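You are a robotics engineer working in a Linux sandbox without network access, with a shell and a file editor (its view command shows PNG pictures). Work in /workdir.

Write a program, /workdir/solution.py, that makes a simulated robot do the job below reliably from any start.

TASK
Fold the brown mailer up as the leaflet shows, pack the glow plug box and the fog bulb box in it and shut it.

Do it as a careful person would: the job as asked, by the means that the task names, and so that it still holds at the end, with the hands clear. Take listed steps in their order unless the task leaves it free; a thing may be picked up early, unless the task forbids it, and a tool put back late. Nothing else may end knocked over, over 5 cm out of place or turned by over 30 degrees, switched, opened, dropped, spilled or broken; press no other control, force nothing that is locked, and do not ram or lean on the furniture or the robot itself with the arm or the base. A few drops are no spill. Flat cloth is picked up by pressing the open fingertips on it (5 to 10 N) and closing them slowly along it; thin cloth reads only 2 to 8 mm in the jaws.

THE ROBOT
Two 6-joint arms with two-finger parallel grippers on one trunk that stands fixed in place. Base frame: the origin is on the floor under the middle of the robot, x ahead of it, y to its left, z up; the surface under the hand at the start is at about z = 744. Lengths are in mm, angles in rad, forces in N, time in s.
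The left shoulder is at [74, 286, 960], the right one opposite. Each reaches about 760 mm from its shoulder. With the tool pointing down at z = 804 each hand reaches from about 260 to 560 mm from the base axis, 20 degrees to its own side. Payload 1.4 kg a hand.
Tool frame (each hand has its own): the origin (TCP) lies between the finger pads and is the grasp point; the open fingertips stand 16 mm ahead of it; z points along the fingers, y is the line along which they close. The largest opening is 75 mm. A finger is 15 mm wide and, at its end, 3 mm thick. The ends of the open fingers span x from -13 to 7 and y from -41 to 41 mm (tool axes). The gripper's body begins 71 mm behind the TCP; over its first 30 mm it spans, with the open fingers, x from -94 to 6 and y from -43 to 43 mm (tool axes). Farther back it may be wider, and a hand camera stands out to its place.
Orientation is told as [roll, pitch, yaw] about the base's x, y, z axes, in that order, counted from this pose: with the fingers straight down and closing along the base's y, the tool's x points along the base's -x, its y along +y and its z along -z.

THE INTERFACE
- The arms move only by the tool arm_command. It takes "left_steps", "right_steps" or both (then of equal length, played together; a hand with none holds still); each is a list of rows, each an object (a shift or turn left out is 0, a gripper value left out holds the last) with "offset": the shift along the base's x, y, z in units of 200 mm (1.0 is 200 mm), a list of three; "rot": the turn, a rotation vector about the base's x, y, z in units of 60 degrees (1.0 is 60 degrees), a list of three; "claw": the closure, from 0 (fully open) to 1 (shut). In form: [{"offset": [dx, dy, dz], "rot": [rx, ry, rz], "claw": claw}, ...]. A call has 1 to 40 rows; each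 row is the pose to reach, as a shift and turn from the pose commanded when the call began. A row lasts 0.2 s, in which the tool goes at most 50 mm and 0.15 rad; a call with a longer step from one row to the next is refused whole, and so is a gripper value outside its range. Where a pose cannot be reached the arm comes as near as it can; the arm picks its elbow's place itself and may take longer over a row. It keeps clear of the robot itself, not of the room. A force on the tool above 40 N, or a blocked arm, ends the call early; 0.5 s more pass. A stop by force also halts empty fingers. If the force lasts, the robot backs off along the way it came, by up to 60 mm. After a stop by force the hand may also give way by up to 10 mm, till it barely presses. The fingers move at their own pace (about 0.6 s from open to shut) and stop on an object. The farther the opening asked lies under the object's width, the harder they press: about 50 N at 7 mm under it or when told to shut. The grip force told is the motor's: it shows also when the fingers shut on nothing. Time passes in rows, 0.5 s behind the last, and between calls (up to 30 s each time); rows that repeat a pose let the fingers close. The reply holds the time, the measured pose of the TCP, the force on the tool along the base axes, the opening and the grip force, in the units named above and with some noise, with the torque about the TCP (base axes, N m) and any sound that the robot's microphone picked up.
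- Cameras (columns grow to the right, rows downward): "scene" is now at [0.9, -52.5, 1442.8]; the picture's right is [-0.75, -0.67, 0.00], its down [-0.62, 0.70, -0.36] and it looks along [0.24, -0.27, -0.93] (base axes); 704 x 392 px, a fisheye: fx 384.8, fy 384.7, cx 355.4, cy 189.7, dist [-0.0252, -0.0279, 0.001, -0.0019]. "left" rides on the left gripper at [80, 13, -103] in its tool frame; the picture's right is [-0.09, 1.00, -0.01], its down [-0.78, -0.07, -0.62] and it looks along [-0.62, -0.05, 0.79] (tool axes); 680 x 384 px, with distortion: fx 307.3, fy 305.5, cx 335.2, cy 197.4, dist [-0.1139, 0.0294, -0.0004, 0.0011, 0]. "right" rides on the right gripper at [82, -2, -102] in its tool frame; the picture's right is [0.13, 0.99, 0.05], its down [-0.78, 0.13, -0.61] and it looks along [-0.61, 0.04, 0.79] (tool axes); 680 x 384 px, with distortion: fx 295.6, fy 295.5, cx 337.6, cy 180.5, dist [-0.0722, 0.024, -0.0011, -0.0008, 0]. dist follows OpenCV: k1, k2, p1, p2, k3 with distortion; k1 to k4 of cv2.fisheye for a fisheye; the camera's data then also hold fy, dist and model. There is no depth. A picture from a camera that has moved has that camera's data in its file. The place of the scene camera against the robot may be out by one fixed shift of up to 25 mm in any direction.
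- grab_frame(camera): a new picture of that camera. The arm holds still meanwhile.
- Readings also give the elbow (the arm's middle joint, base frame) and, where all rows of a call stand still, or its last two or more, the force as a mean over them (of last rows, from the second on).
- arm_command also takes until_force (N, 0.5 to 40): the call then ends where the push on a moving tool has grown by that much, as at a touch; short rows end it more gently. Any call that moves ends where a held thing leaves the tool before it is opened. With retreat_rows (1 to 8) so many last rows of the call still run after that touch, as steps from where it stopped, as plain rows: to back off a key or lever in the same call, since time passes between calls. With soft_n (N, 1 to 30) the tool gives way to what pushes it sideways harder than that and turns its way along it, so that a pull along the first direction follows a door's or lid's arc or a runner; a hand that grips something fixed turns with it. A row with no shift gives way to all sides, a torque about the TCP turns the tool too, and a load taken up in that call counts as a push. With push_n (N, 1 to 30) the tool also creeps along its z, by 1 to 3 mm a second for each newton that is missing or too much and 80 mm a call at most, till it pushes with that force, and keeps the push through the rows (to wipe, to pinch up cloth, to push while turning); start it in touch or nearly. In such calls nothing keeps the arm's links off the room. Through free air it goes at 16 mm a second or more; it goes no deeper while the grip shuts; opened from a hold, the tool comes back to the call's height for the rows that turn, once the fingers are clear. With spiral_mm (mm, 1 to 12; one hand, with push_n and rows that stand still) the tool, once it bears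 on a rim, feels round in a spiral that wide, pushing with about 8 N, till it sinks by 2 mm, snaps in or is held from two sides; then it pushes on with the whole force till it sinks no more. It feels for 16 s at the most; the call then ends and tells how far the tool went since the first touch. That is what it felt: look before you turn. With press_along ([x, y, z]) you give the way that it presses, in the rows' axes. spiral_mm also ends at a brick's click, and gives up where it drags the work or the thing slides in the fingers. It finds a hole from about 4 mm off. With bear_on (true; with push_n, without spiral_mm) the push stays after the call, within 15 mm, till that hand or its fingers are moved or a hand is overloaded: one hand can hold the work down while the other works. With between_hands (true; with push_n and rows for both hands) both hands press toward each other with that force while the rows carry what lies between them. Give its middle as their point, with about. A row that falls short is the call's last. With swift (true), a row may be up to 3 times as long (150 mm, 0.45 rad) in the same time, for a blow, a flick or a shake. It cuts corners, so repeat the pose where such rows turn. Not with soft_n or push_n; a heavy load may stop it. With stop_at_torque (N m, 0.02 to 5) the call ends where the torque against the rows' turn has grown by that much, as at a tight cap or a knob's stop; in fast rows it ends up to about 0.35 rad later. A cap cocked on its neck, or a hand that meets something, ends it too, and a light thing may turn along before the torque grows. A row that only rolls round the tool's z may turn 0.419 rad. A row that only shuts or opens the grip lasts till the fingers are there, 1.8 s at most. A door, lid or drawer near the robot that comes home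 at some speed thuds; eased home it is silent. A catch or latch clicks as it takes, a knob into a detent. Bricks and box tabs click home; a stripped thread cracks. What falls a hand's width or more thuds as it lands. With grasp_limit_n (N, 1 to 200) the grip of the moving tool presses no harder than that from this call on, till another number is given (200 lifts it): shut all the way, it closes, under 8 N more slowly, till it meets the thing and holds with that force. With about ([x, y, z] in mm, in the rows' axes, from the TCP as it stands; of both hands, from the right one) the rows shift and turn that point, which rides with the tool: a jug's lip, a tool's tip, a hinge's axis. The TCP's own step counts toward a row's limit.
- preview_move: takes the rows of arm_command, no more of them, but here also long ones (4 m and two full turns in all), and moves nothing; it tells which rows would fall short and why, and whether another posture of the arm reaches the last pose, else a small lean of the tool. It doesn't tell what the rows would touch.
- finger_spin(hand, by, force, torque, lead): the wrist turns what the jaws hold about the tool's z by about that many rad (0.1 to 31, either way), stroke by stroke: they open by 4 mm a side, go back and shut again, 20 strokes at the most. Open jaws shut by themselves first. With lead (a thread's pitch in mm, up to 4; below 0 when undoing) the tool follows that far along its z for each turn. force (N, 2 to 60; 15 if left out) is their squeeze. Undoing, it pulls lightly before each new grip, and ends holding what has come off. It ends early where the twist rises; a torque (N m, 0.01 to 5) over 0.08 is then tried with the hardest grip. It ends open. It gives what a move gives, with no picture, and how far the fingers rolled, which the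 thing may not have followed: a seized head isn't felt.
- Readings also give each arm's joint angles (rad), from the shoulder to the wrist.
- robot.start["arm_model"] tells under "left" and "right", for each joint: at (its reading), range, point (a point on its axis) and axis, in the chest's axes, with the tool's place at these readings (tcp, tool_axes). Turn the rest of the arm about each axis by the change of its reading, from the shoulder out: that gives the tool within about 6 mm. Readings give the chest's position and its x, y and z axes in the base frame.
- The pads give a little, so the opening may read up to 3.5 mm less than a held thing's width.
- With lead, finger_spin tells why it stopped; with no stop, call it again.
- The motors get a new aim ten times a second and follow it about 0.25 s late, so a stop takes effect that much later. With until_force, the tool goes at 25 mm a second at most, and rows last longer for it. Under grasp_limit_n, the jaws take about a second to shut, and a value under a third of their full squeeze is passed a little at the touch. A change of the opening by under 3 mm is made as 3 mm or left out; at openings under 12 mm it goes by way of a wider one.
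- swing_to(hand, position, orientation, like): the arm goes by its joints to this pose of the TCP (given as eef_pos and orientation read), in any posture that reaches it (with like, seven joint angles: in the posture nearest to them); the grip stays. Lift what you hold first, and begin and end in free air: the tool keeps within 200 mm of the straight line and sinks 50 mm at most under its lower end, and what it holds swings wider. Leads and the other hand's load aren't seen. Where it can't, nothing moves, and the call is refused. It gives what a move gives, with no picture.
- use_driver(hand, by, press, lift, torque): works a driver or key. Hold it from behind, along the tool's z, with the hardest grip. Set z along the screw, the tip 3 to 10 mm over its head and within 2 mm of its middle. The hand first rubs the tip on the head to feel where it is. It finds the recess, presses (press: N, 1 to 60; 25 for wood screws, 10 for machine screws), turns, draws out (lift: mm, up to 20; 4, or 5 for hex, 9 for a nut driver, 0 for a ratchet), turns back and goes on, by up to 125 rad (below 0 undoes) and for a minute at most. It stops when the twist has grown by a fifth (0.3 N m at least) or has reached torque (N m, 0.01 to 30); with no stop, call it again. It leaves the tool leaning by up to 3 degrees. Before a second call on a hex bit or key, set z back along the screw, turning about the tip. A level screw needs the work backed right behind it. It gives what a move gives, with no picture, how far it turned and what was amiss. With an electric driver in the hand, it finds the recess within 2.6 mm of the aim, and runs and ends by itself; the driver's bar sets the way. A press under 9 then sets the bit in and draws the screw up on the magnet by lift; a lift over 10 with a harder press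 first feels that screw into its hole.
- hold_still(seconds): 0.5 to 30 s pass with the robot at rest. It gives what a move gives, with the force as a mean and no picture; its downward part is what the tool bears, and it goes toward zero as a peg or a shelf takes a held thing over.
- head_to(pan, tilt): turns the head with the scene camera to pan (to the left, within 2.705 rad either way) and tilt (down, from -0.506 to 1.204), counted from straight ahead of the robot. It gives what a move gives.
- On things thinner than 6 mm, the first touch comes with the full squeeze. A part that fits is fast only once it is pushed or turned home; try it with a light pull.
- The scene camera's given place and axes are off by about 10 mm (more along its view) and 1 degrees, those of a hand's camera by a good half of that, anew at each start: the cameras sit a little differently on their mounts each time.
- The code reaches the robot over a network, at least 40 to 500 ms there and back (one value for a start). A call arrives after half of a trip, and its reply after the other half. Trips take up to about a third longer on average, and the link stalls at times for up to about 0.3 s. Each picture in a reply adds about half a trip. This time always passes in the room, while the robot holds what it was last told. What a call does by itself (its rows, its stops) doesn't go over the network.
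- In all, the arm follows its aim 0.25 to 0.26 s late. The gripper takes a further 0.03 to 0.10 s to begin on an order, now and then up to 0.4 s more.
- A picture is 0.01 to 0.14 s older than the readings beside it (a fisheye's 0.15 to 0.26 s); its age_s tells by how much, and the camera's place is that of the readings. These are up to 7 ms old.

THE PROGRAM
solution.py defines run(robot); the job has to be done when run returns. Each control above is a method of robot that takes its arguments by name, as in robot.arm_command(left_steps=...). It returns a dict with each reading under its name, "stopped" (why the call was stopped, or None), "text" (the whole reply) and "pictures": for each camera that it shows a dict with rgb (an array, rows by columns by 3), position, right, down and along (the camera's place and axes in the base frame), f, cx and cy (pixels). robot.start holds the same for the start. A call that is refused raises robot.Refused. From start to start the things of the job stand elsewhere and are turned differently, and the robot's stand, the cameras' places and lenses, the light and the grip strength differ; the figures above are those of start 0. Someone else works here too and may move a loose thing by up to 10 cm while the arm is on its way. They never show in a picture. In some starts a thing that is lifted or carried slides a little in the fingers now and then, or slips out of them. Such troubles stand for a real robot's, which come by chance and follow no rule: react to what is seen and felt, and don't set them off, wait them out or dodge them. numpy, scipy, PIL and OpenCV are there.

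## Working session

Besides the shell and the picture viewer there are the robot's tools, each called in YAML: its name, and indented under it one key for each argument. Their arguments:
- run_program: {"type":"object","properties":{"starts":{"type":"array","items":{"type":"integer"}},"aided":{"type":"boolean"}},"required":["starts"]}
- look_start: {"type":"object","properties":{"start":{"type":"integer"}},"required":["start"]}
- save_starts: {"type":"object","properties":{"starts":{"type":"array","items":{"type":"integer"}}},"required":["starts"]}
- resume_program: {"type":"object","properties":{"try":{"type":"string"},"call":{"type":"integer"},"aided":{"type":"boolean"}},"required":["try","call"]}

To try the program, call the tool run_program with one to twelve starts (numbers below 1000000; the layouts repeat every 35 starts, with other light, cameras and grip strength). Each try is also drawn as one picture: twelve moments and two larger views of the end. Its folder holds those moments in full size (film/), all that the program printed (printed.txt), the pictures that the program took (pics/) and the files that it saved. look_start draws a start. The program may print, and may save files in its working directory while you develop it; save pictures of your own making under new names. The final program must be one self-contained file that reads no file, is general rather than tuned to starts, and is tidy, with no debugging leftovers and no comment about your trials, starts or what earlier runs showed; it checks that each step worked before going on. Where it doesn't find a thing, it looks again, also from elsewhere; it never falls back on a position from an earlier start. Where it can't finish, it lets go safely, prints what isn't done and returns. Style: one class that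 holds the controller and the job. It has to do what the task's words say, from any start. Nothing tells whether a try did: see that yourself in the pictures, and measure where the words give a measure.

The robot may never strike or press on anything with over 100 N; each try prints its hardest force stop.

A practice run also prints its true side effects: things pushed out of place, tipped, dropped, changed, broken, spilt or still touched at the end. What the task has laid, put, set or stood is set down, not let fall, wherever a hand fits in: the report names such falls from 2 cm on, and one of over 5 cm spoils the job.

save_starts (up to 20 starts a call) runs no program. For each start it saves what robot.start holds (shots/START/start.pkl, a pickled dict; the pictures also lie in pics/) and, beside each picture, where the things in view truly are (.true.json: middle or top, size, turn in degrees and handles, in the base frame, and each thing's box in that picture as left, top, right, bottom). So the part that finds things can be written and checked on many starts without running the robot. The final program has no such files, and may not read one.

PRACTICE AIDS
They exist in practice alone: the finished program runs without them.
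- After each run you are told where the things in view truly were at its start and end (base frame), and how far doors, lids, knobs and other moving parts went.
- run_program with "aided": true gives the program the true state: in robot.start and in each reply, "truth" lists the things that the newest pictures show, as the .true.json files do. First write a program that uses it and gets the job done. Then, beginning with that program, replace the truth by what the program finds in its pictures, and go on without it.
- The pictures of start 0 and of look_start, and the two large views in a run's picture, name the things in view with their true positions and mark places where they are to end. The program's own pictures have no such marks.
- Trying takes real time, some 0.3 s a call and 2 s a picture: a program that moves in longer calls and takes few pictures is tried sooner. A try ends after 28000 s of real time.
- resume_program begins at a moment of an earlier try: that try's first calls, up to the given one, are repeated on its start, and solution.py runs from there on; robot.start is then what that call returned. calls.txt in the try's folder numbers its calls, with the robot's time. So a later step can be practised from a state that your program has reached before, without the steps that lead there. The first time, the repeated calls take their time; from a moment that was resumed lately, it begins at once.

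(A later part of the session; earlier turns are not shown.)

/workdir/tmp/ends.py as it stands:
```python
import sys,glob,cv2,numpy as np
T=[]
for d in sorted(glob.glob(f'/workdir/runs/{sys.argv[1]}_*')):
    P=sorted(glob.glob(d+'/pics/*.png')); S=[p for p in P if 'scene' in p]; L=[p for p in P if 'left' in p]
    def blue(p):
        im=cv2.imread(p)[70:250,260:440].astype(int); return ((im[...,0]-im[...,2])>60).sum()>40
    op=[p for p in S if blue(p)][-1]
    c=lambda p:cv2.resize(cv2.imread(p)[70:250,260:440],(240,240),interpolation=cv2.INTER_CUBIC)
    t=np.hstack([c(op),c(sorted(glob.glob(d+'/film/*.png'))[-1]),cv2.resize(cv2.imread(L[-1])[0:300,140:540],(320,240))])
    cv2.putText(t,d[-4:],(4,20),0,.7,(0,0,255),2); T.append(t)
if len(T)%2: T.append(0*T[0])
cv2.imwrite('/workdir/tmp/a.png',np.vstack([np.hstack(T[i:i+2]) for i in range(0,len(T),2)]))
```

View /workdir/tmp/a.png

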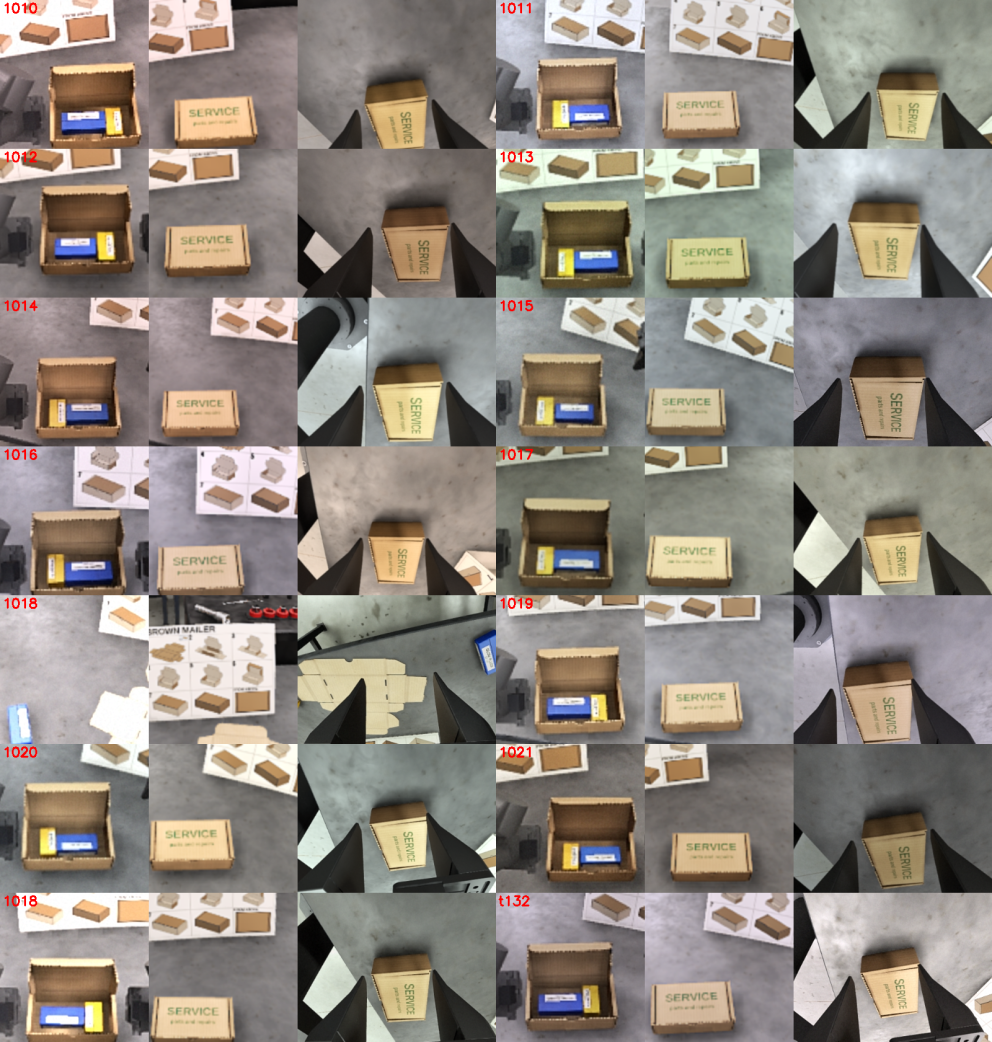

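run_program:
  starts: [1056,1057,1058,1059,1060,1061,1062,1063,1064,1065]
  aided: false

```text
start 1056: the program ran to its end; ended at 957 s after 354 calls; force stops 0; side effects: none; picture: runs/105_start1056/film.png
truly, at the start (base frame, mm): brown mailer middle [442.0, 80.0, 747.0], turned -27.0 degrees; glow plug box middle [469.0, -201.0, 758.0], turned 140.0 degrees; brown mailer inside top [444.0, 83.0, 749.0], turned -27.0 degrees; fog bulb box middle [303.0, 317.0, 759.0], turned 77.0 degrees; brown mailer left wall top middle [304.0, 149.0, 747.0], turned to 0.0 degrees (shut 90.0, open 0.0); brown mailer left inner wall middle [278.0, 162.0, 747.0], turned to 0.0 degrees (shut 90.0, open 0.0); brown mailer left outer wall middle [330.0, 136.0, 747.0], turned to -0.0 degrees (shut 90.0, open 0.0); brown mailer left front ear middle [298.0, 60.0, 747.0], turned to -0.0 degrees (shut 90.0, open 0.0); brown mailer left back ear middle [372.0, 206.0, 747.0], turned to 0.0 degrees (shut 90.0, open 0.0); brown mailer left lid wing middle [422.0, 276.0, 747.0], turned to 0.0 degrees (shut 90.0, open 0.0); brown mailer front wall middle [405.0, 6.0, 747.0], turned to 0.0 degrees (shut 90.0, open 0.0); brown mailer back wall middle [479.0, 154.0, 747.0], turned to -0.0 degrees (shut 90.0, open 0.0); brown mailer lid middle [516.0, 227.0, 747.0], turned to -0.0 degrees (shut 90.0, open 0.0); brown mailer right outer wall middle [554.0, 24.0, 747.0], turned to -0.0 degrees (shut 90.0, open 0.0); brown mailer tuck flap middle [551.0, 296.0, 747.0], turned to -0.0 degrees (shut 90.0, open 0.0); brown mailer right front ear middle [512.0, -47.0, 747.0], turned to -0.0 degrees (shut 90.0, open 0.0)
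truly, at the end (base frame, mm): brown mailer left wall top middle [419.0, 96.0, 800.0], turned to 89.9 degrees (shut 90.0, open 0.0); brown mailer right wall top middle [422.0, -95.0, 800.0], turned to 90.8 degrees (shut 90.0, open 0.0); brown mailer left outer wall middle [419.0, 99.0, 774.0], turned to 89.5 degrees (shut 90.0, open 0.0); brown mailer right outer wall middle [422.0, -98.0, 774.0], turned to 89.5 degrees (shut 90.0, open 0.0); brown mailer left lid wing middle [419.0, 88.0, 779.0], turned to 88.8 degrees (shut 90.0, open 0.0); brown mailer right inner wall middle [422.0, -91.0, 774.0], turned to 88.4 degrees (shut 90.0, open 0.0); brown mailer right lid wing middle [422.0, -87.0, 779.0], turned to 88.8 degrees (shut 90.0, open 0.0)
truly, parts that move: brown mailer left wall top turns from 90 (shut) to 0 (open) degrees: 0 at the start, 0 to 98.4 on the way, 89.9 at the end; brown mailer left inner wall turns from 90 (shut) to 0 (open) degrees: 0 at the start, 0 to 108.3 on the way, 89.3 at the end; brown mailer left outer wall turns from 90 (shut) to 0 (open) degrees: -0 at the start, -0 to 90.6 on the way, 89.5 at the end; brown mailer left front ear turns from 90 (shut) to 0 (open) degrees: -0 at the start, -0 to 172 on the way, 89.5 at the end; brown mailer left back ear turns from 90 (shut) to 0 (open) degrees: 0 at the start, -1.3 to 172 on the way, 89.5 at the end; brown mailer left lid wing turns from 90 (shut) to 0 (open) degrees: 0 at the start, 0 to 172 on the way, 88.8 at the end; brown mailer front wall turns from 90 (shut) to 0 (open) degrees: 0 at the start, 0 to 92.3 on the way, 89.3 at the end; brown mailer back wall turns from 90 (shut) to 0 (open) degrees: -0 at the start, -0.5 to 91.8 on the way, 90.9 at the end
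The mailer is folded, packed and shut.

start 1057: the program ran to its end; ended at 865 s after 333 calls; force stops 0; side effects: none; picture: runs/105_start1057/film.png
truly, at the start (base frame, mm): brown mailer middle [391.0, -89.0, 747.0], turned -77.0 degrees; glow plug box middle [381.0, 216.0, 758.0], turned 24.0 degrees; brown mailer inside top [395.0, -88.0, 748.0], turned -77.0 degrees; fog bulb box middle [411.0, -465.0, 759.0], turned 66.0 degrees; brown mailer left front ear middle [284.0, 9.0, 747.0], turned to -0.0 degrees (shut 90.0, open 0.0); brown mailer left wall top middle [355.0, 62.0, 747.0], turned to 0.0 degrees (shut 90.0, open 0.0); brown mailer left outer wall middle [362.0, 33.0, 747.0], turned to -0.0 degrees (shut 90.0, open 0.0); brown mailer left inner wall middle [348.0, 90.0, 747.0], turned to 0.0 degrees (shut 90.0, open 0.0); brown mailer front wall middle [311.0, -108.0, 747.0], turned to 0.0 degrees (shut 90.0, open 0.0); brown mailer right front ear middle [339.0, -224.0, 747.0], turned to -0.0 degrees (shut 90.0, open 0.0); brown mailer left back ear middle [443.0, 46.0, 747.0], turned to 0.0 degrees (shut 90.0, open 0.0); brown mailer right wall top middle [427.0, -240.0, 747.0], turned to 0.0 degrees (shut 90.0, open 0.0); brown mailer right outer wall middle [420.0, -211.0, 747.0], turned to -0.0 degrees (shut 90.0, open 0.0); brown mailer right inner wall middle [434.0, -268.0, 747.0], turned to 0.0 degrees (shut 90.0, open 0.0); brown mailer back wall middle [472.0, -70.0, 747.0], turned to -0.0 degrees (shut 90.0, open 0.0); brown mailer left lid wing middle [528.0, 53.0, 747.0], turned to 0.0 degrees (shut 90.0, open 0.0)
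truly, at the end (base frame, mm): brown mailer middle [429.0, -7.0, 747.0], turned -90.0 degrees; brown mailer right wall top middle [430.0, -102.0, 800.0], turned to 90.5 degrees (shut 90.0, open 0.0); brown mailer left wall top middle [428.0, 89.0, 800.0], turned to 90.5 degrees (shut 90.0, open 0.0); brown mailer right outer wall middle [430.0, -105.0, 773.0], turned to 89.5 degrees (shut 90.0, open 0.0); brown mailer right inner wall middle [430.0, -98.0, 774.0], turned to 88.7 degrees (shut 90.0, open 0.0); brown mailer right lid wing middle [430.0, -92.0, 778.0], turned to 94.7 degrees (shut 90.0, open 0.0); brown mailer left outer wall middle [428.0, 92.0, 773.0], turned to 89.5 degrees (shut 90.0, open 0.0); brown mailer left lid wing middle [428.0, 81.0, 778.0], turned to 88.8 degrees (shut 90.0, open 0.0)
truly, parts that move: brown mailer left front ear turns from 90 (shut) to 0 (open) degrees: -0 at the start, -0 to 172 on the way, 89.5 at the end; brown mailer left wall top turns from 90 (shut) to 0 (open) degrees: 0 at the start, 0 to 99.4 on the way, 90.5 at the end; brown mailer left outer wall turns from 90 (shut) to 0 (open) degrees: -0 at the start, -0 to 90.5 on the way, 89.5 at the end; brown mailer left inner wall turns from 90 (shut) to 0 (open) degrees: 0 at the start, 0 to 111 on the way, 88.7 at the end; brown mailer front wall turns from 90 (shut) to 0 (open) degrees: 0 at the start, 0 to 92.3 on the way, 89 at the end; brown mailer right front ear turns from 90 (shut) to 0 (open) degrees: -0 at the start, -0 to 172 on the way, 89.5 at the end; brown mailer left back ear turns from 90 (shut) to 0 (open) degrees: 0 at the start, -1.3 to 172 on the way, 89.5 at the end; brown mailer right wall top turns from 90 (shut) to 0 (open) degrees: 0 at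 the start, 0 to 98.7 on the way, 90.5 at the end
The mailer is folded, packed and shut.

start 1058: the program ran to its end; ended at 827 s after 340 calls; force stops 0; side effects: none; picture: runs/105_start1058/film.png
truly, at the start (base frame, mm): brown mailer middle [452.0, -93.0, 745.0], turned -38.0 degrees; glow plug box middle [510.0, 354.0, 756.0], turned -24.0 degrees; brown mailer inside top [454.0, -89.0, 747.0], turned -38.0 degrees; fog bulb box middle [373.0, -400.0, 757.0], turned 175.0 degrees; brown mailer front wall middle [400.0, -157.0, 745.0], turned to 0.0 degrees (shut 90.0, open 0.0); brown mailer left front ear middle [307.0, -82.0, 745.0], turned to -0.0 degrees (shut 90.0, open 0.0); brown mailer right front ear middle [495.0, -231.0, 745.0], turned to -0.0 degrees (shut 90.0, open 0.0); brown mailer left outer wall middle [354.0, -15.0, 745.0], turned to -0.0 degrees (shut 90.0, open 0.0); brown mailer left wall top middle [330.0, 4.0, 745.0], turned to 0.0 degrees (shut 90.0, open 0.0); brown mailer right outer wall middle [550.0, -170.0, 745.0], turned to -0.0 degrees (shut 90.0, open 0.0); brown mailer left inner wall middle [307.0, 22.0, 745.0], turned to 0.0 degrees (shut 90.0, open 0.0); brown mailer right wall top middle [573.0, -189.0, 745.0], turned to 0.0 degrees (shut 90.0, open 0.0); brown mailer back wall middle [503.0, -27.0, 745.0], turned to -0.0 degrees (shut 90.0, open 0.0); brown mailer right inner wall middle [596.0, -207.0, 745.0], turned to 0.0 degrees (shut 90.0, open 0.0); brown mailer left back ear middle [409.0, 46.0, 745.0], turned to 0.0 degrees (shut 90.0, open 0.0); brown mailer right back ear middle [596.0, -103.0, 745.0], turned to 0.0 degrees (shut 90.0, open 0.0)
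truly, at the end (base frame, mm): brown mailer middle [440.0, -1.0, 745.0], turned -91.0 degrees; brown mailer right wall top middle [438.0, -96.0, 798.0], turned to 89.9 degrees (shut 90.0, open 0.0); brown mailer left wall top middle [442.0, 95.0, 798.0], turned to 86.6 degrees (shut 90.0, open 0.0); brown mailer right outer wall middle [438.0, -99.0, 772.0], turned to 89.5 degrees (shut 90.0, open 0.0); brown mailer right inner wall middle [438.0, -92.0, 772.0], turned to 89.3 degrees (shut 90.0, open 0.0); brown mailer left outer wall middle [442.0, 98.0, 772.0], turned to 89.5 degrees (shut 90.0, open 0.0); brown mailer right lid wing middle [438.0, -86.0, 777.0], turned to 94.2 degrees (shut 90.0, open 0.0); brown mailer left lid wing middle [442.0, 87.0, 777.0], turned to 88.8 degrees (shut 90.0, open 0.0)
truly, parts that move: brown mailer front wall turns from 90 (shut) to 0 (open) degrees: 0 at the start, 0 to 91.7 on the way, 89.2 at the end; brown mailer left front ear turns from 90 (shut) to 0 (open) degrees: -0 at the start, -0 to 172 on the way, 89.5 at the end; brown mailer right front ear turns from 90 (shut) to 0 (open) degrees: -0 at the start, -0 to 172 on the way, 89.5 at the end; brown mailer left outer wall turns from 90 (shut) to 0 (open) degrees: -0 at the start, -0 to 90.5 on the way, 89.5 at the end; brown mailer left wall top turns from 90 (shut) to 0 (open) degrees: 0 at the start, 0 to 98.8 on the way, 86.6 at the end; brown mailer right outer wall turns from 90 (shut) to 0 (open) degrees: -0 at the start, -0.1 to 90.5 on the way, 89.5 at the end; brown mailer left inner wall turns from 90 (shut) to 0 (open) degrees: 0 at the start, 0 to 108 on the way, 92.6 at the end; brown mailer right wall top turns from 90 (shut) to 0 (open) degrees: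 0 at the start, -0.1 to 98.2 on the way, 89.9 at the end
The mailer is folded, packed and shut.

start 1059: the program ran to its end; ended at 941 s after 353 calls; force stops 0; side effects: none; picture: runs/105_start1059/film.png
truly, at the start (base frame, mm): brown mailer middle [363.0, 35.0, 742.0], turned -84.0 degrees; glow plug box middle [418.0, -255.0, 753.0], turned -132.0 degrees; brown mailer inside top [367.0, 36.0, 743.0], turned -84.0 degrees; fog bulb box middle [499.0, 424.0, 755.0], turned 6.0 degrees; brown mailer left inner wall middle [344.0, 218.0, 742.0], turned to 0.0 degrees (shut 90.0, open 0.0); brown mailer right front ear middle [294.0, -92.0, 742.0], turned to -0.0 degrees (shut 90.0, open 0.0); brown mailer left wall top middle [347.0, 189.0, 742.0], turned to 0.0 degrees (shut 90.0, open 0.0); brown mailer right outer wall middle [376.0, -89.0, 742.0], turned to -0.0 degrees (shut 90.0, open 0.0); brown mailer left outer wall middle [350.0, 160.0, 742.0], turned to -0.0 degrees (shut 90.0, open 0.0); brown mailer right wall top middle [379.0, -119.0, 742.0], turned to 0.0 degrees (shut 90.0, open 0.0); brown mailer right inner wall middle [382.0, -148.0, 742.0], turned to 0.0 degrees (shut 90.0, open 0.0); brown mailer left front ear middle [269.0, 146.0, 742.0], turned to -0.0 degrees (shut 90.0, open 0.0); brown mailer front wall middle [281.0, 27.0, 742.0], turned to 0.0 degrees (shut 90.0, open 0.0); brown mailer left back ear middle [432.0, 163.0, 742.0], turned to 0.0 degrees (shut 90.0, open 0.0); brown mailer right back ear middle [457.0, -75.0, 742.0], turned to 0.0 degrees (shut 90.0, open 0.0); brown mailer back wall middle [446.0, 44.0, 742.0], turned to -0.0 degrees (shut 90.0, open 0.0)
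truly, at the end (base frame, mm): brown mailer middle [423.0, 2.0, 742.0], turned -89.0 degrees; brown mailer right wall top middle [424.0, -94.0, 795.0], turned to 90.3 degrees (shut 90.0, open 0.0); brown mailer left wall top middle [422.0, 97.0, 795.0], turned to 89.6 degrees (shut 90.0, open 0.0); brown mailer right outer wall middle [424.0, -97.0, 769.0], turned to 89.5 degrees (shut 90.0, open 0.0); brown mailer left outer wall middle [422.0, 100.0, 769.0], turned to 89.5 degrees (shut 90.0, open 0.0); brown mailer right inner wall middle [424.0, -90.0, 769.0], turned to 88.9 degrees (shut 90.0, open 0.0); brown mailer right lid wing middle [424.0, -86.0, 774.0], turned to 88.8 degrees (shut 90.0, open 0.0); brown mailer left lid wing middle [422.0, 89.0, 774.0], turned to 88.8 degrees (shut 90.0, open 0.0)
truly, parts that move: brown mailer left inner wall turns from 90 (shut) to 0 (open) degrees: 0 at the start, 0 to 111 on the way, 89.6 at the end; brown mailer right front ear turns from 90 (shut) to 0 (open) degrees: -0 at the start, -0 to 172 on the way, 89.5 at the end; brown mailer left wall top turns from 90 (shut) to 0 (open) degrees: 0 at the start, 0 to 98 on the way, 89.6 at the end; brown mailer right outer wall turns from 90 (shut) to 0 (open) degrees: -0 at the start, -0.1 to 90.5 on the way, 89.5 at the end; brown mailer left outer wall turns from 90 (shut) to 0 (open) degrees: -0 at the start, -0 to 90.5 on the way, 89.5 at the end; brown mailer right wall top turns from 90 (shut) to 0 (open) degrees: 0 at the start, -0.1 to 99.1 on the way, 90.3 at the end; brown mailer right inner wall turns from 90 (shut) to 0 (open) degrees: 0 at the start, 0 to 106.9 on the way, 88.9 at the end; brown mailer left front ear turns from 90 (shut) to 0 (open)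 degrees: -0 at the start, -0 to 172 on the way, 89.5 at the end
The mailer is folded, packed and shut.

start 1060: the program ran to its end; ended at 884 s after 348 calls; force stops 0; side effects: none; picture: runs/105_start1060/film.png
truly, at the start (base frame, mm): brown mailer middle [429.0, -73.0, 749.0], turned -90.0 degrees; glow plug box middle [341.0, -331.0, 760.0], turned 115.0 degrees; brown mailer inside top [433.0, -73.0, 751.0], turned -90.0 degrees; fog bulb box middle [407.0, 386.0, 761.0], turned -118.0 degrees; brown mailer right front ear middle [348.0, -193.0, 749.0], turned to -0.0 degrees (shut 90.0, open 0.0); brown mailer front wall middle [347.0, -74.0, 749.0], turned to 0.0 degrees (shut 90.0, open 0.0); brown mailer right outer wall middle [430.0, -198.0, 749.0], turned to -0.0 degrees (shut 90.0, open 0.0); brown mailer right wall top middle [430.0, -228.0, 749.0], turned to 0.0 degrees (shut 90.0, open 0.0); brown mailer right inner wall middle [430.0, -258.0, 749.0], turned to 0.0 degrees (shut 90.0, open 0.0); brown mailer left front ear middle [347.0, 46.0, 749.0], turned to -0.0 degrees (shut 90.0, open 0.0); brown mailer right back ear middle [511.0, -193.0, 749.0], turned to 0.0 degrees (shut 90.0, open 0.0); brown mailer back wall middle [512.0, -73.0, 749.0], turned to -0.0 degrees (shut 90.0, open 0.0); brown mailer left outer wall middle [429.0, 52.0, 749.0], turned to -0.0 degrees (shut 90.0, open 0.0); brown mailer left wall top middle [429.0, 81.0, 749.0], turned to 0.0 degrees (shut 90.0, open 0.0); brown mailer left inner wall middle [429.0, 111.0, 749.0], turned to 0.0 degrees (shut 90.0, open 0.0); brown mailer left back ear middle [511.0, 47.0, 749.0], turned to 0.0 degrees (shut 90.0, open 0.0)
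truly, at the end (base frame, mm): brown mailer middle [431.0, -10.0, 749.0], turned -91.0 degrees; brown mailer right wall top middle [430.0, -105.0, 802.0], turned to 90.5 degrees (shut 90.0, open 0.0); brown mailer left wall top middle [432.0, 85.0, 802.0], turned to 89.0 degrees (shut 90.0, open 0.0); brown mailer right outer wall middle [430.0, -108.0, 776.0], turned to 89.5 degrees (shut 90.0, open 0.0); brown mailer right inner wall middle [430.0, -101.0, 776.0], turned to 88.7 degrees (shut 90.0, open 0.0); brown mailer left outer wall middle [432.0, 89.0, 776.0], turned to 89.5 degrees (shut 90.0, open 0.0); brown mailer left lid wing middle [431.0, 78.0, 781.0], turned to 88.8 degrees (shut 90.0, open 0.0)
truly, parts that move: brown mailer right front ear turns from 90 (shut) to 0 (open) degrees: -0 at the start, -0 to 91.6 on the way, 89.5 at the end; brown mailer front wall turns from 90 (shut) to 0 (open) degrees: 0 at the start, 0 to 91.8 on the way, 89.1 at the end; brown mailer right outer wall turns from 90 (shut) to 0 (open) degrees: -0 at the start, -0.1 to 90.5 on the way, 89.5 at the end; brown mailer right wall top turns from 90 (shut) to 0 (open) degrees: 0 at the start, -0.1 to 99.2 on the way, 90.5 at the end; brown mailer right inner wall turns from 90 (shut) to 0 (open) degrees: 0 at the start, 0 to 109.4 on the way, 88.7 at the end; brown mailer left front ear turns from 90 (shut) to 0 (open) degrees: -0 at the start, -0 to 172 on the way, 91.9 at the end; brown mailer right back ear turns from 90 (shut) to 0 (open) degrees: 0 at the start, -3.7 to 172 on the way, 89.5 at the end; brown mailer back wall turns from 90 (shut) to 0 (open) degrees: -0 at the start, -0.5 to 91.6 on the way, 91.4 at the end
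The mailer is folded, packed and shut.

start 1061: the program ran to its end; ended at 854 s after 369 calls; force stops 0; side effects: none; picture: runs/105_start1061/film.png
truly, at the start (base frame, mm): brown mailer middle [488.0, -73.0, 734.0], turned 25.0 degrees; glow plug box middle [489.0, 276.0, 746.0], turned 76.0 degrees; brown mailer inside top [487.0, -69.0, 735.0], turned 25.0 degrees; fog bulb box middle [549.0, -307.0, 746.0], turned -48.0 degrees; brown mailer tuck flap middle [388.0, 148.0, 734.0], turned to -0.0 degrees (shut 90.0, open 0.0); brown mailer left lid wing middle [323.0, 34.0, 734.0], turned to 0.0 degrees (shut 90.0, open 0.0); brown mailer lid middle [420.0, 77.0, 734.0], turned to -0.0 degrees (shut 90.0, open 0.0); brown mailer left back ear middle [345.0, -48.0, 734.0], turned to 0.0 degrees (shut 90.0, open 0.0); brown mailer back wall middle [454.0, 3.0, 734.0], turned to -0.0 degrees (shut 90.0, open 0.0); brown mailer right lid wing middle [516.0, 122.0, 734.0], turned to 0.0 degrees (shut 90.0, open 0.0); brown mailer left outer wall middle [374.0, -124.0, 734.0], turned to -0.0 degrees (shut 90.0, open 0.0); brown mailer left wall top middle [347.0, -137.0, 734.0], turned to 0.0 degrees (shut 90.0, open 0.0); brown mailer right back ear middle [563.0, 51.0, 734.0], turned to 0.0 degrees (shut 90.0, open 0.0); brown mailer left inner wall middle [321.0, -149.0, 734.0], turned to 0.0 degrees (shut 90.0, open 0.0); brown mailer right outer wall middle [602.0, -21.0, 734.0], turned to -0.0 degrees (shut 90.0, open 0.0); brown mailer left front ear middle [413.0, -197.0, 734.0], turned to -0.0 degrees (shut 90.0, open 0.0)
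truly, at the end (base frame, mm): brown mailer middle [442.0, 2.0, 734.0], turned -89.0 degrees; brown mailer right front ear middle [412.0, -94.0, 759.0], turned to 89.5 degrees (shut 90.0, open 0.0); brown mailer right wall top middle [444.0, -93.0, 787.0], turned to 86.9 degrees (shut 90.0, open 0.0); brown mailer left wall top middle [440.0, 97.0, 787.0], turned to 85.9 degrees (shut 90.0, open 0.0); brown mailer right outer wall middle [444.0, -97.0, 761.0], turned to 89.5 degrees (shut 90.0, open 0.0); brown mailer left outer wall middle [440.0, 100.0, 761.0], turned to 89.5 degrees (shut 90.0, open 0.0); brown mailer right inner wall middle [444.0, -90.0, 761.0], turned to 92.3 degrees (shut 90.0, open 0.0); brown mailer right lid wing middle [444.0, -84.0, 765.0], turned to 93.3 degrees (shut 90.0, open 0.0); brown mailer left lid wing middle [440.0, 89.0, 765.0], turned to 88.8 degrees (shut 90.0, open 0.0)
truly, parts that move: brown mailer tuck flap turns from 90 (shut) to 0 (open) degrees: -0 at the start, -1.5 to 124.8 on the way, 88.4 at the end; brown mailer left lid wing turns from 90 (shut) to 0 (open) degrees: 0 at the start, -0.3 to 172 on the way, 88.8 at the end; brown mailer lid turns from 90 (shut) to 0 (open) degrees: -0 at the start, -14.3 to 91.1 on the way, 91.1 at the end; brown mailer left back ear turns from 90 (shut) to 0 (open) degrees: 0 at the start, -1.3 to 172 on the way, 89.5 at the end; brown mailer back wall turns from 90 (shut) to 0 (open) degrees: -0 at the start, -0.6 to 91.5 on the way, 91.3 at the end; brown mailer right lid wing turns from 90 (shut) to 0 (open) degrees: 0 at the start, -1.2 to 172 on the way, 93.3 at the end; brown mailer left outer wall turns from 90 (shut) to 0 (open) degrees: -0 at the start, -0 to 90.5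 on the way, 89.5 at the end; brown mailer left wall top turns from 90 (shut) to 0 (open) degrees: 0 at the start, 0 to 98.9 on the way, 85.9 at the end
The mailer is folded, packed and shut.

start 1062: the program ran to its end; ended at 822 s after 343 calls; force stops 0; side effects: none; picture: runs/105_start1062/film.png
truly, at the start (base frame, mm): brown mailer middle [364.0, 80.0, 749.0], turned -90.0 degrees; glow plug box middle [472.0, 490.0, 761.0], turned 23.0 degrees; brown mailer inside top [368.0, 80.0, 751.0], turned -90.0 degrees; fog bulb box middle [522.0, -243.0, 763.0], turned -119.0 degrees; brown mailer left wall top middle [365.0, 235.0, 749.0], turned to 0.0 degrees (shut 90.0, open 0.0); brown mailer left inner wall middle [365.0, 264.0, 749.0], turned to 0.0 degrees (shut 90.0, open 0.0); brown mailer left outer wall middle [364.0, 205.0, 749.0], turned to -0.0 degrees (shut 90.0, open 0.0); brown mailer left front ear middle [283.0, 200.0, 749.0], turned to -0.0 degrees (shut 90.0, open 0.0); brown mailer left back ear middle [446.0, 199.0, 749.0], turned to 0.0 degrees (shut 90.0, open 0.0); brown mailer front wall middle [281.0, 81.0, 749.0], turned to 0.0 degrees (shut 90.0, open 0.0); brown mailer left lid wing middle [530.0, 185.0, 749.0], turned to 0.0 degrees (shut 90.0, open 0.0); brown mailer back wall middle [447.0, 80.0, 749.0], turned to -0.0 degrees (shut 90.0, open 0.0); brown mailer lid middle [528.0, 79.0, 749.0], turned to -0.0 degrees (shut 90.0, open 0.0); brown mailer right outer wall middle [363.0, -45.0, 749.0], turned to -0.0 degrees (shut 90.0, open 0.0); brown mailer right front ear middle [281.0, -39.0, 749.0], turned to -0.0 degrees (shut 90.0, open 0.0); brown mailer right back ear middle [445.0, -40.0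, 749.0], turned to 0.0 degrees (shut 90.0, open 0.0)
truly, at the end (base frame, mm): brown mailer right wall top middle [424.0, -93.0, 802.0], turned to 90.6 degrees (shut 90.0, open 0.0); brown mailer left wall top middle [425.0, 97.0, 802.0], turned to 90.7 degrees (shut 90.0, open 0.0); brown mailer right outer wall middle [424.0, -97.0, 776.0], turned to 89.5 degrees (shut 90.0, open 0.0); brown mailer left outer wall middle [425.0, 100.0, 776.0], turned to 89.5 degrees (shut 90.0, open 0.0); brown mailer right inner wall middle [424.0, -90.0, 776.0], turned to 88.6 degrees (shut 90.0, open 0.0); brown mailer left lid wing middle [425.0, 89.0, 781.0], turned to 88.8 degrees (shut 90.0, open 0.0); brown mailer right lid wing middle [424.0, -84.0, 781.0], turned to 93.9 degrees (shut 90.0, open 0.0)
truly, parts that move: brown mailer left wall top turns from 90 (shut) to 0 (open) degrees: 0 at the start, 0 to 97.9 on the way, 90.7 at the end; brown mailer left inner wall turns from 90 (shut) to 0 (open) degrees: 0 at the start, 0 to 109.1 on the way, 88.6 at the end; brown mailer left outer wall turns from 90 (shut) to 0 (open) degrees: -0 at the start, -0 to 90.5 on the way, 89.5 at the end; brown mailer left front ear turns from 90 (shut) to 0 (open) degrees: -0 at the start, -0 to 172 on the way, 89.5 at the end; brown mailer left back ear turns from 90 (shut) to 0 (open) degrees: 0 at the start, -1.3 to 172 on the way, 89.5 at the end; brown mailer front wall turns from 90 (shut) to 0 (open) degrees: 0 at the start, 0 to 91.8 on the way, 89 at the end; brown mailer left lid wing turns from 90 (shut) to 0 (open) degrees: 0 at the start, -0.3 to 172 on the way, 88.8 at the end; brown mailer back wall turns from 90 (shut) to 0 (open) degrees: -0 at the start, -0.5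 to 91.5 on the way, 91.4 at the end
The mailer is folded, packed and shut.

start 1063: the program ran to its end; ended at 857 s after 355 calls; force stops 1, the hardest at 44 N; side effects: none; picture: runs/105_start1063/film.png
truly, at the start (base frame, mm): brown mailer middle [372.0, 133.0, 740.0], turned -112.0 degrees; glow plug box middle [412.0, 588.0, 751.0], turned 84.0 degrees; brown mailer inside top [375.0, 131.0, 741.0], turned -112.0 degrees; fog bulb box middle [545.0, -161.0, 753.0], turned -115.0 degrees; brown mailer left front ear middle [339.0, 274.0, 740.0], turned to -0.0 degrees (shut 90.0, open 0.0); brown mailer front wall middle [295.0, 163.0, 740.0], turned to 0.0 degrees (shut 90.0, open 0.0); brown mailer left outer wall middle [417.0, 249.0, 740.0], turned to -0.0 degrees (shut 90.0, open 0.0); brown mailer left wall top middle [428.0, 277.0, 740.0], turned to 0.0 degrees (shut 90.0, open 0.0); brown mailer left inner wall middle [439.0, 304.0, 740.0], turned to 0.0 degrees (shut 90.0, open 0.0); brown mailer left back ear middle [491.0, 214.0, 740.0], turned to 0.0 degrees (shut 90.0, open 0.0); brown mailer right front ear middle [252.0, 51.0, 740.0], turned to -0.0 degrees (shut 90.0, open 0.0); brown mailer back wall middle [449.0, 102.0, 740.0], turned to -0.0 degrees (shut 90.0, open 0.0); brown mailer right outer wall middle [326.0, 16.0, 740.0], turned to -0.0 degrees (shut 90.0, open 0.0); brown mailer right inner wall middle [304.0, -39.0, 740.0], turned to 0.0 degrees (shut 90.0, open 0.0); brown mailer right wall top middle [315.0, -11.0, 740.0], turned to 0.0 degrees (shut 90.0, open 0.0); brown mailer left lid wing middle [565.0, 171.0, 740.0], turned to 0.0 degrees (shut 90.0, open 0.0)
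truly, at the end (base frame, mm): brown mailer middle [422.0, 1.0, 740.0], turned -89.0 degrees; brown mailer right wall top middle [424.0, -94.0, 793.0], turned to 90.1 degrees (shut 90.0, open 0.0); brown mailer left wall top middle [419.0, 97.0, 793.0], turned to 90.1 degrees (shut 90.0, open 0.0); brown mailer right outer wall middle [424.0, -97.0, 766.0], turned to 89.5 degrees (shut 90.0, open 0.0); brown mailer left outer wall middle [419.0, 100.0, 766.0], turned to 89.5 degrees (shut 90.0, open 0.0); brown mailer right inner wall middle [424.0, -90.0, 767.0], turned to 89.1 degrees (shut 90.0, open 0.0); brown mailer right lid wing middle [424.0, -84.0, 771.0], turned to 94.3 degrees (shut 90.0, open 0.0); brown mailer left lid wing middle [419.0, 89.0, 771.0], turned to 88.8 degrees (shut 90.0, open 0.0)
truly, parts that move: brown mailer left front ear turns from 90 (shut) to 0 (open) degrees: -0 at the start, -0 to 172 on the way, 89.5 at the end; brown mailer front wall turns from 90 (shut) to 0 (open) degrees: 0 at the start, 0 to 91.4 on the way, 89 at the end; brown mailer left outer wall turns from 90 (shut) to 0 (open) degrees: -0 at the start, -0 to 90.5 on the way, 89.5 at the end; brown mailer left wall top turns from 90 (shut) to 0 (open) degrees: 0 at the start, 0 to 98.8 on the way, 90.1 at the end; brown mailer left inner wall turns from 90 (shut) to 0 (open) degrees: 0 at the start, 0 to 111.3 on the way, 89.1 at the end; brown mailer left back ear turns from 90 (shut) to 0 (open) degrees: 0 at the start, -1.3 to 172 on the way, 89.5 at the end; brown mailer right front ear turns from 90 (shut) to 0 (open) degrees: -0 at the start, -0 to 172 on the way, 89.5 at the end; brown mailer back wall turns from 90 (shut) to 0 (open) degrees: -0 at the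 start, -0.6 to 92.3 on the way, 91.4 at the end
The mailer is folded, packed and shut.

start 1064: the program ran to its end; ended at 993 s after 377 calls; force stops 0; side effects: none; picture: runs/105_start1064/film.png
truly, at the start (base frame, mm): brown mailer middle [501.0, 24.0, 741.0], turned 11.0 degrees; glow plug box middle [425.0, 344.0, 752.0], turned 22.0 degrees; brown mailer inside top [501.0, 28.0, 742.0], turned 11.0 degrees; fog bulb box middle [317.0, -209.0, 753.0], turned 98.0 degrees; brown mailer left front ear middle [400.0, -79.0, 741.0], turned to -0.0 degrees (shut 90.0, open 0.0); brown mailer left inner wall middle [321.0, -12.0, 741.0], turned to 0.0 degrees (shut 90.0, open 0.0); brown mailer left wall top middle [350.0, -6.0, 741.0], turned to 0.0 degrees (shut 90.0, open 0.0); brown mailer left outer wall middle [379.0, 0.0, 741.0], turned to -0.0 degrees (shut 90.0, open 0.0); brown mailer left back ear middle [368.0, 81.0, 741.0], turned to 0.0 degrees (shut 90.0, open 0.0); brown mailer front wall middle [518.0, -57.0, 741.0], turned to 0.0 degrees (shut 90.0, open 0.0); brown mailer back wall middle [485.0, 106.0, 741.0], turned to -0.0 degrees (shut 90.0, open 0.0); brown mailer left lid wing middle [364.0, 166.0, 741.0], turned to 0.0 degrees (shut 90.0, open 0.0); brown mailer tuck flap middle [453.0, 262.0, 741.0], turned to -0.0 degrees (shut 90.0, open 0.0); brown mailer right front ear middle [635.0, -32.0, 741.0], turned to -0.0 degrees (shut 90.0, open 0.0); brown mailer lid middle [469.0, 186.0, 741.0], turned to -0.0 degrees (shut 90.0, open 0.0); brown mailer right outer wall middle [624.0, 49.0, 741.0], turned to -0.0 degrees (shut 90.0, open 0.0)
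truly, at the end (base frame, mm): brown mailer right wall top middle [426.0, -99.0, 794.0], turned to 94.9 degrees (shut 90.0, open 0.0); brown mailer left wall top middle [428.0, 91.0, 794.0], turned to 86.4 degrees (shut 90.0, open 0.0); brown mailer right outer wall middle [426.0, -103.0, 768.0], turned to 89.5 degrees (shut 90.0, open 0.0); brown mailer left outer wall middle [428.0, 94.0, 768.0], turned to 89.5 degrees (shut 90.0, open 0.0); brown mailer right inner wall middle [426.0, -96.0, 767.0], turned to 85.4 degrees (shut 90.0, open 0.0); brown mailer right lid wing middle [426.0, -92.0, 772.0], turned to 87.5 degrees (shut 90.0, open 0.0); brown mailer left inner wall middle [428.0, 87.0, 768.0], turned to 92.8 degrees (shut 90.0, open 0.0); brown mailer left lid wing middle [428.0, 83.0, 772.0], turned to 88.8 degrees (shut 90.0, open 0.0)
truly, parts that move: brown mailer left front ear turns from 90 (shut) to 0 (open) degrees: -0 at the start, -0 to 172 on the way, 89.5 at the end; brown mailer left inner wall turns from 90 (shut) to 0 (open) degrees: 0 at the start, 0 to 107.1 on the way, 92.8 at the end; brown mailer left wall top turns from 90 (shut) to 0 (open) degrees: 0 at the start, 0 to 98.2 on the way, 86.4 at the end; brown mailer left outer wall turns from 90 (shut) to 0 (open) degrees: -0 at the start, -0 to 90.5 on the way, 89.5 at the end; brown mailer left back ear turns from 90 (shut) to 0 (open) degrees: 0 at the start, -1.3 to 172 on the way, 89.5 at the end; brown mailer front wall turns from 90 (shut) to 0 (open) degrees: 0 at the start, 0 to 91.5 on the way, 89 at the end; brown mailer back wall turns from 90 (shut) to 0 (open) degrees: -0 at the start, -0.5 to 92.3 on the way, 91.4 at the end; brown mailer left lid wing turns from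 90 (shut) to 0 (open) degrees: 0 at the start, -0.5 to 172 on the way, 88.8 at the end
The mailer is folded, packed and shut.

start 1065: the program ran to its end; ended at 858 s after 362 calls; force stops 0; side effects: none; picture: runs/105_start1065/film.png
truly, at the start (base frame, mm): brown mailer middle [483.0, -48.0, 734.0], turned 41.0 degrees; glow plug box middle [474.0, 339.0, 746.0], turned 42.0 degrees; brown mailer inside top [480.0, -45.0, 736.0], turned 41.0 degrees; fog bulb box middle [488.0, -274.0, 746.0], turned -152.0 degrees; brown mailer tuck flap middle [324.0, 135.0, 734.0], turned to -0.0 degrees (shut 90.0, open 0.0); brown mailer lid middle [375.0, 76.0, 734.0], turned to -0.0 degrees (shut 90.0, open 0.0); brown mailer left lid wing middle [294.0, 7.0, 734.0], turned to 0.0 degrees (shut 90.0, open 0.0); brown mailer right lid wing middle [454.0, 147.0, 734.0], turned to 0.0 degrees (shut 90.0, open 0.0); brown mailer back wall middle [428.0, 15.0, 734.0], turned to -0.0 degrees (shut 90.0, open 0.0); brown mailer left back ear middle [339.0, -65.0, 734.0], turned to 0.0 degrees (shut 90.0, open 0.0); brown mailer right back ear middle [520.0, 92.0, 734.0], turned to 0.0 degrees (shut 90.0, open 0.0); brown mailer left inner wall middle [344.0, -169.0, 734.0], turned to 0.0 degrees (shut 90.0, open 0.0); brown mailer left wall top middle [366.0, -150.0, 734.0], turned to 0.0 degrees (shut 90.0, open 0.0); brown mailer left outer wall middle [388.0, -130.0, 734.0], turned to -0.0 degrees (shut 90.0, open 0.0); brown mailer left front ear middle [446.0, -188.0, 734.0], turned to -0.0 degrees (shut 90.0, open 0.0); brown mailer right outer wall middle [577.0, 34.0, 734.0], turned to -0.0 degrees (shut 90.0, open 0.0)
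truly, at the end (base frame, mm): brown mailer right wall top middle [432.0, -101.0, 787.0], turned to 88.8 degrees (shut 90.0, open 0.0); brown mailer left wall top middle [436.0, 90.0, 787.0], turned to 87.9 degrees (shut 90.0, open 0.0); brown mailer right outer wall middle [432.0, -104.0, 761.0], turned to 89.5 degrees (shut 90.0, open 0.0); brown mailer right inner wall middle [432.0, -97.0, 761.0], turned to 90.4 degrees (shut 90.0, open 0.0); brown mailer left outer wall middle [436.0, 93.0, 761.0], turned to 89.5 degrees (shut 90.0, open 0.0); brown mailer right lid wing middle [432.0, -91.0, 766.0], turned to 96.0 degrees (shut 90.0, open 0.0); brown mailer left lid wing middle [436.0, 82.0, 766.0], turned to 88.8 degrees (shut 90.0, open 0.0)
truly, parts that move: brown mailer tuck flap turns from 90 (shut) to 0 (open) degrees: -0 at the start, -1.4 to 125.5 on the way, 88.3 at the end; brown mailer lid turns from 90 (shut) to 0 (open) degrees: -0 at the start, -14.3 to 91.2 on the way, 91.2 at the end; brown mailer left lid wing turns from 90 (shut) to 0 (open) degrees: 0 at the start, -0.3 to 172 on the way, 88.8 at the end; brown mailer right lid wing turns from 90 (shut) to 0 (open) degrees: 0 at the start, -1.5 to 172 on the way, 96 at the end; brown mailer back wall turns from 90 (shut) to 0 (open) degrees: -0 at the start, -0.5 to 91.9 on the way, 91.2 at the end; brown mailer left back ear turns from 90 (shut) to 0 (open) degrees: 0 at the start, -1.3 to 172 on the way, 89.5 at the end; brown mailer right back ear turns from 90 (shut) to 0 (open) degrees: 0 at the start, -3.3 to 172 on the way, 89.5 at the end; brown mailer left inner wall turns from 90 (shut) to 0 (open) degrees: 0 at the start, 0 to 107 on the way, 91.4 at the end
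The mailer is folded, packed and shut.
```

```bash
cd /workdir && python3 tmp/ends.py 105; cmp solution.py runs/105_start1065/solution.py && echo same; ls runs | tail -12
```

```text
same
104_start1018
104_start132
105_start1056
105_start1057
105_start1058
105_start1059
105_start1060
105_start1061
105_start1062
105_start1063
105_start1064
105_start1065
```

View /workdir/tmp/a.png

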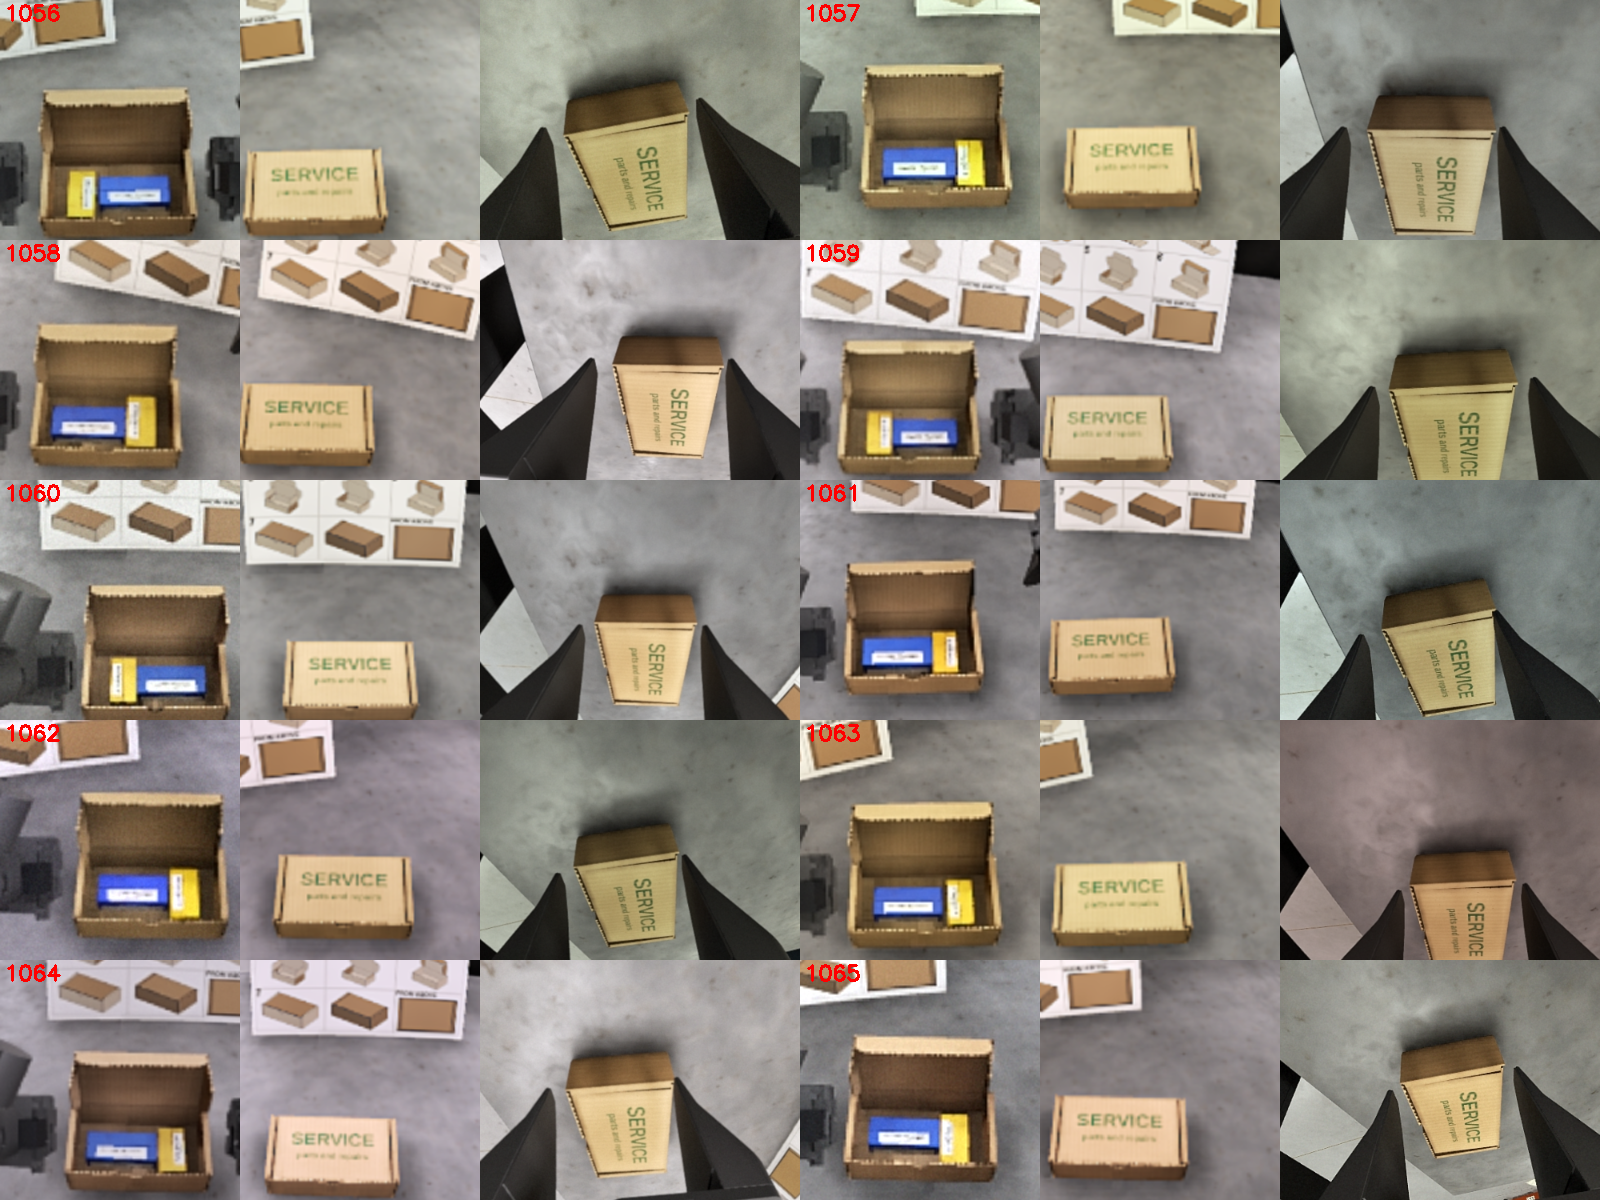

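```bash
cd /workdir && for d in runs/105_start10*; do echo "== $d"; tail -4 $d/printed.txt; done; wc solution.py; grep -nE "open\(|truth|DEV|imwrite|pickle" solution.py | head
```

```text
== runs/105_start1056
The mailer is folded, packed and shut.
== runs/105_start1057
The mailer is folded, packed and shut.
== runs/105_start1058
The mailer is folded, packed and shut.
== runs/105_start1059
The mailer is folded, packed and shut.
== runs/105_start1060
The mailer is folded, packed and shut.
== runs/105_start1061
The mailer is folded, packed and shut.
== runs/105_start1062
The mailer is folded, packed and shut.
== runs/105_start1063
The mailer is folded, packed and shut.
== runs/105_start1064
The mailer is folded, packed and shut.
== runs/105_start1065
The mailer is folded, packed and shut.
 1735 11798 97612 solution.py
```

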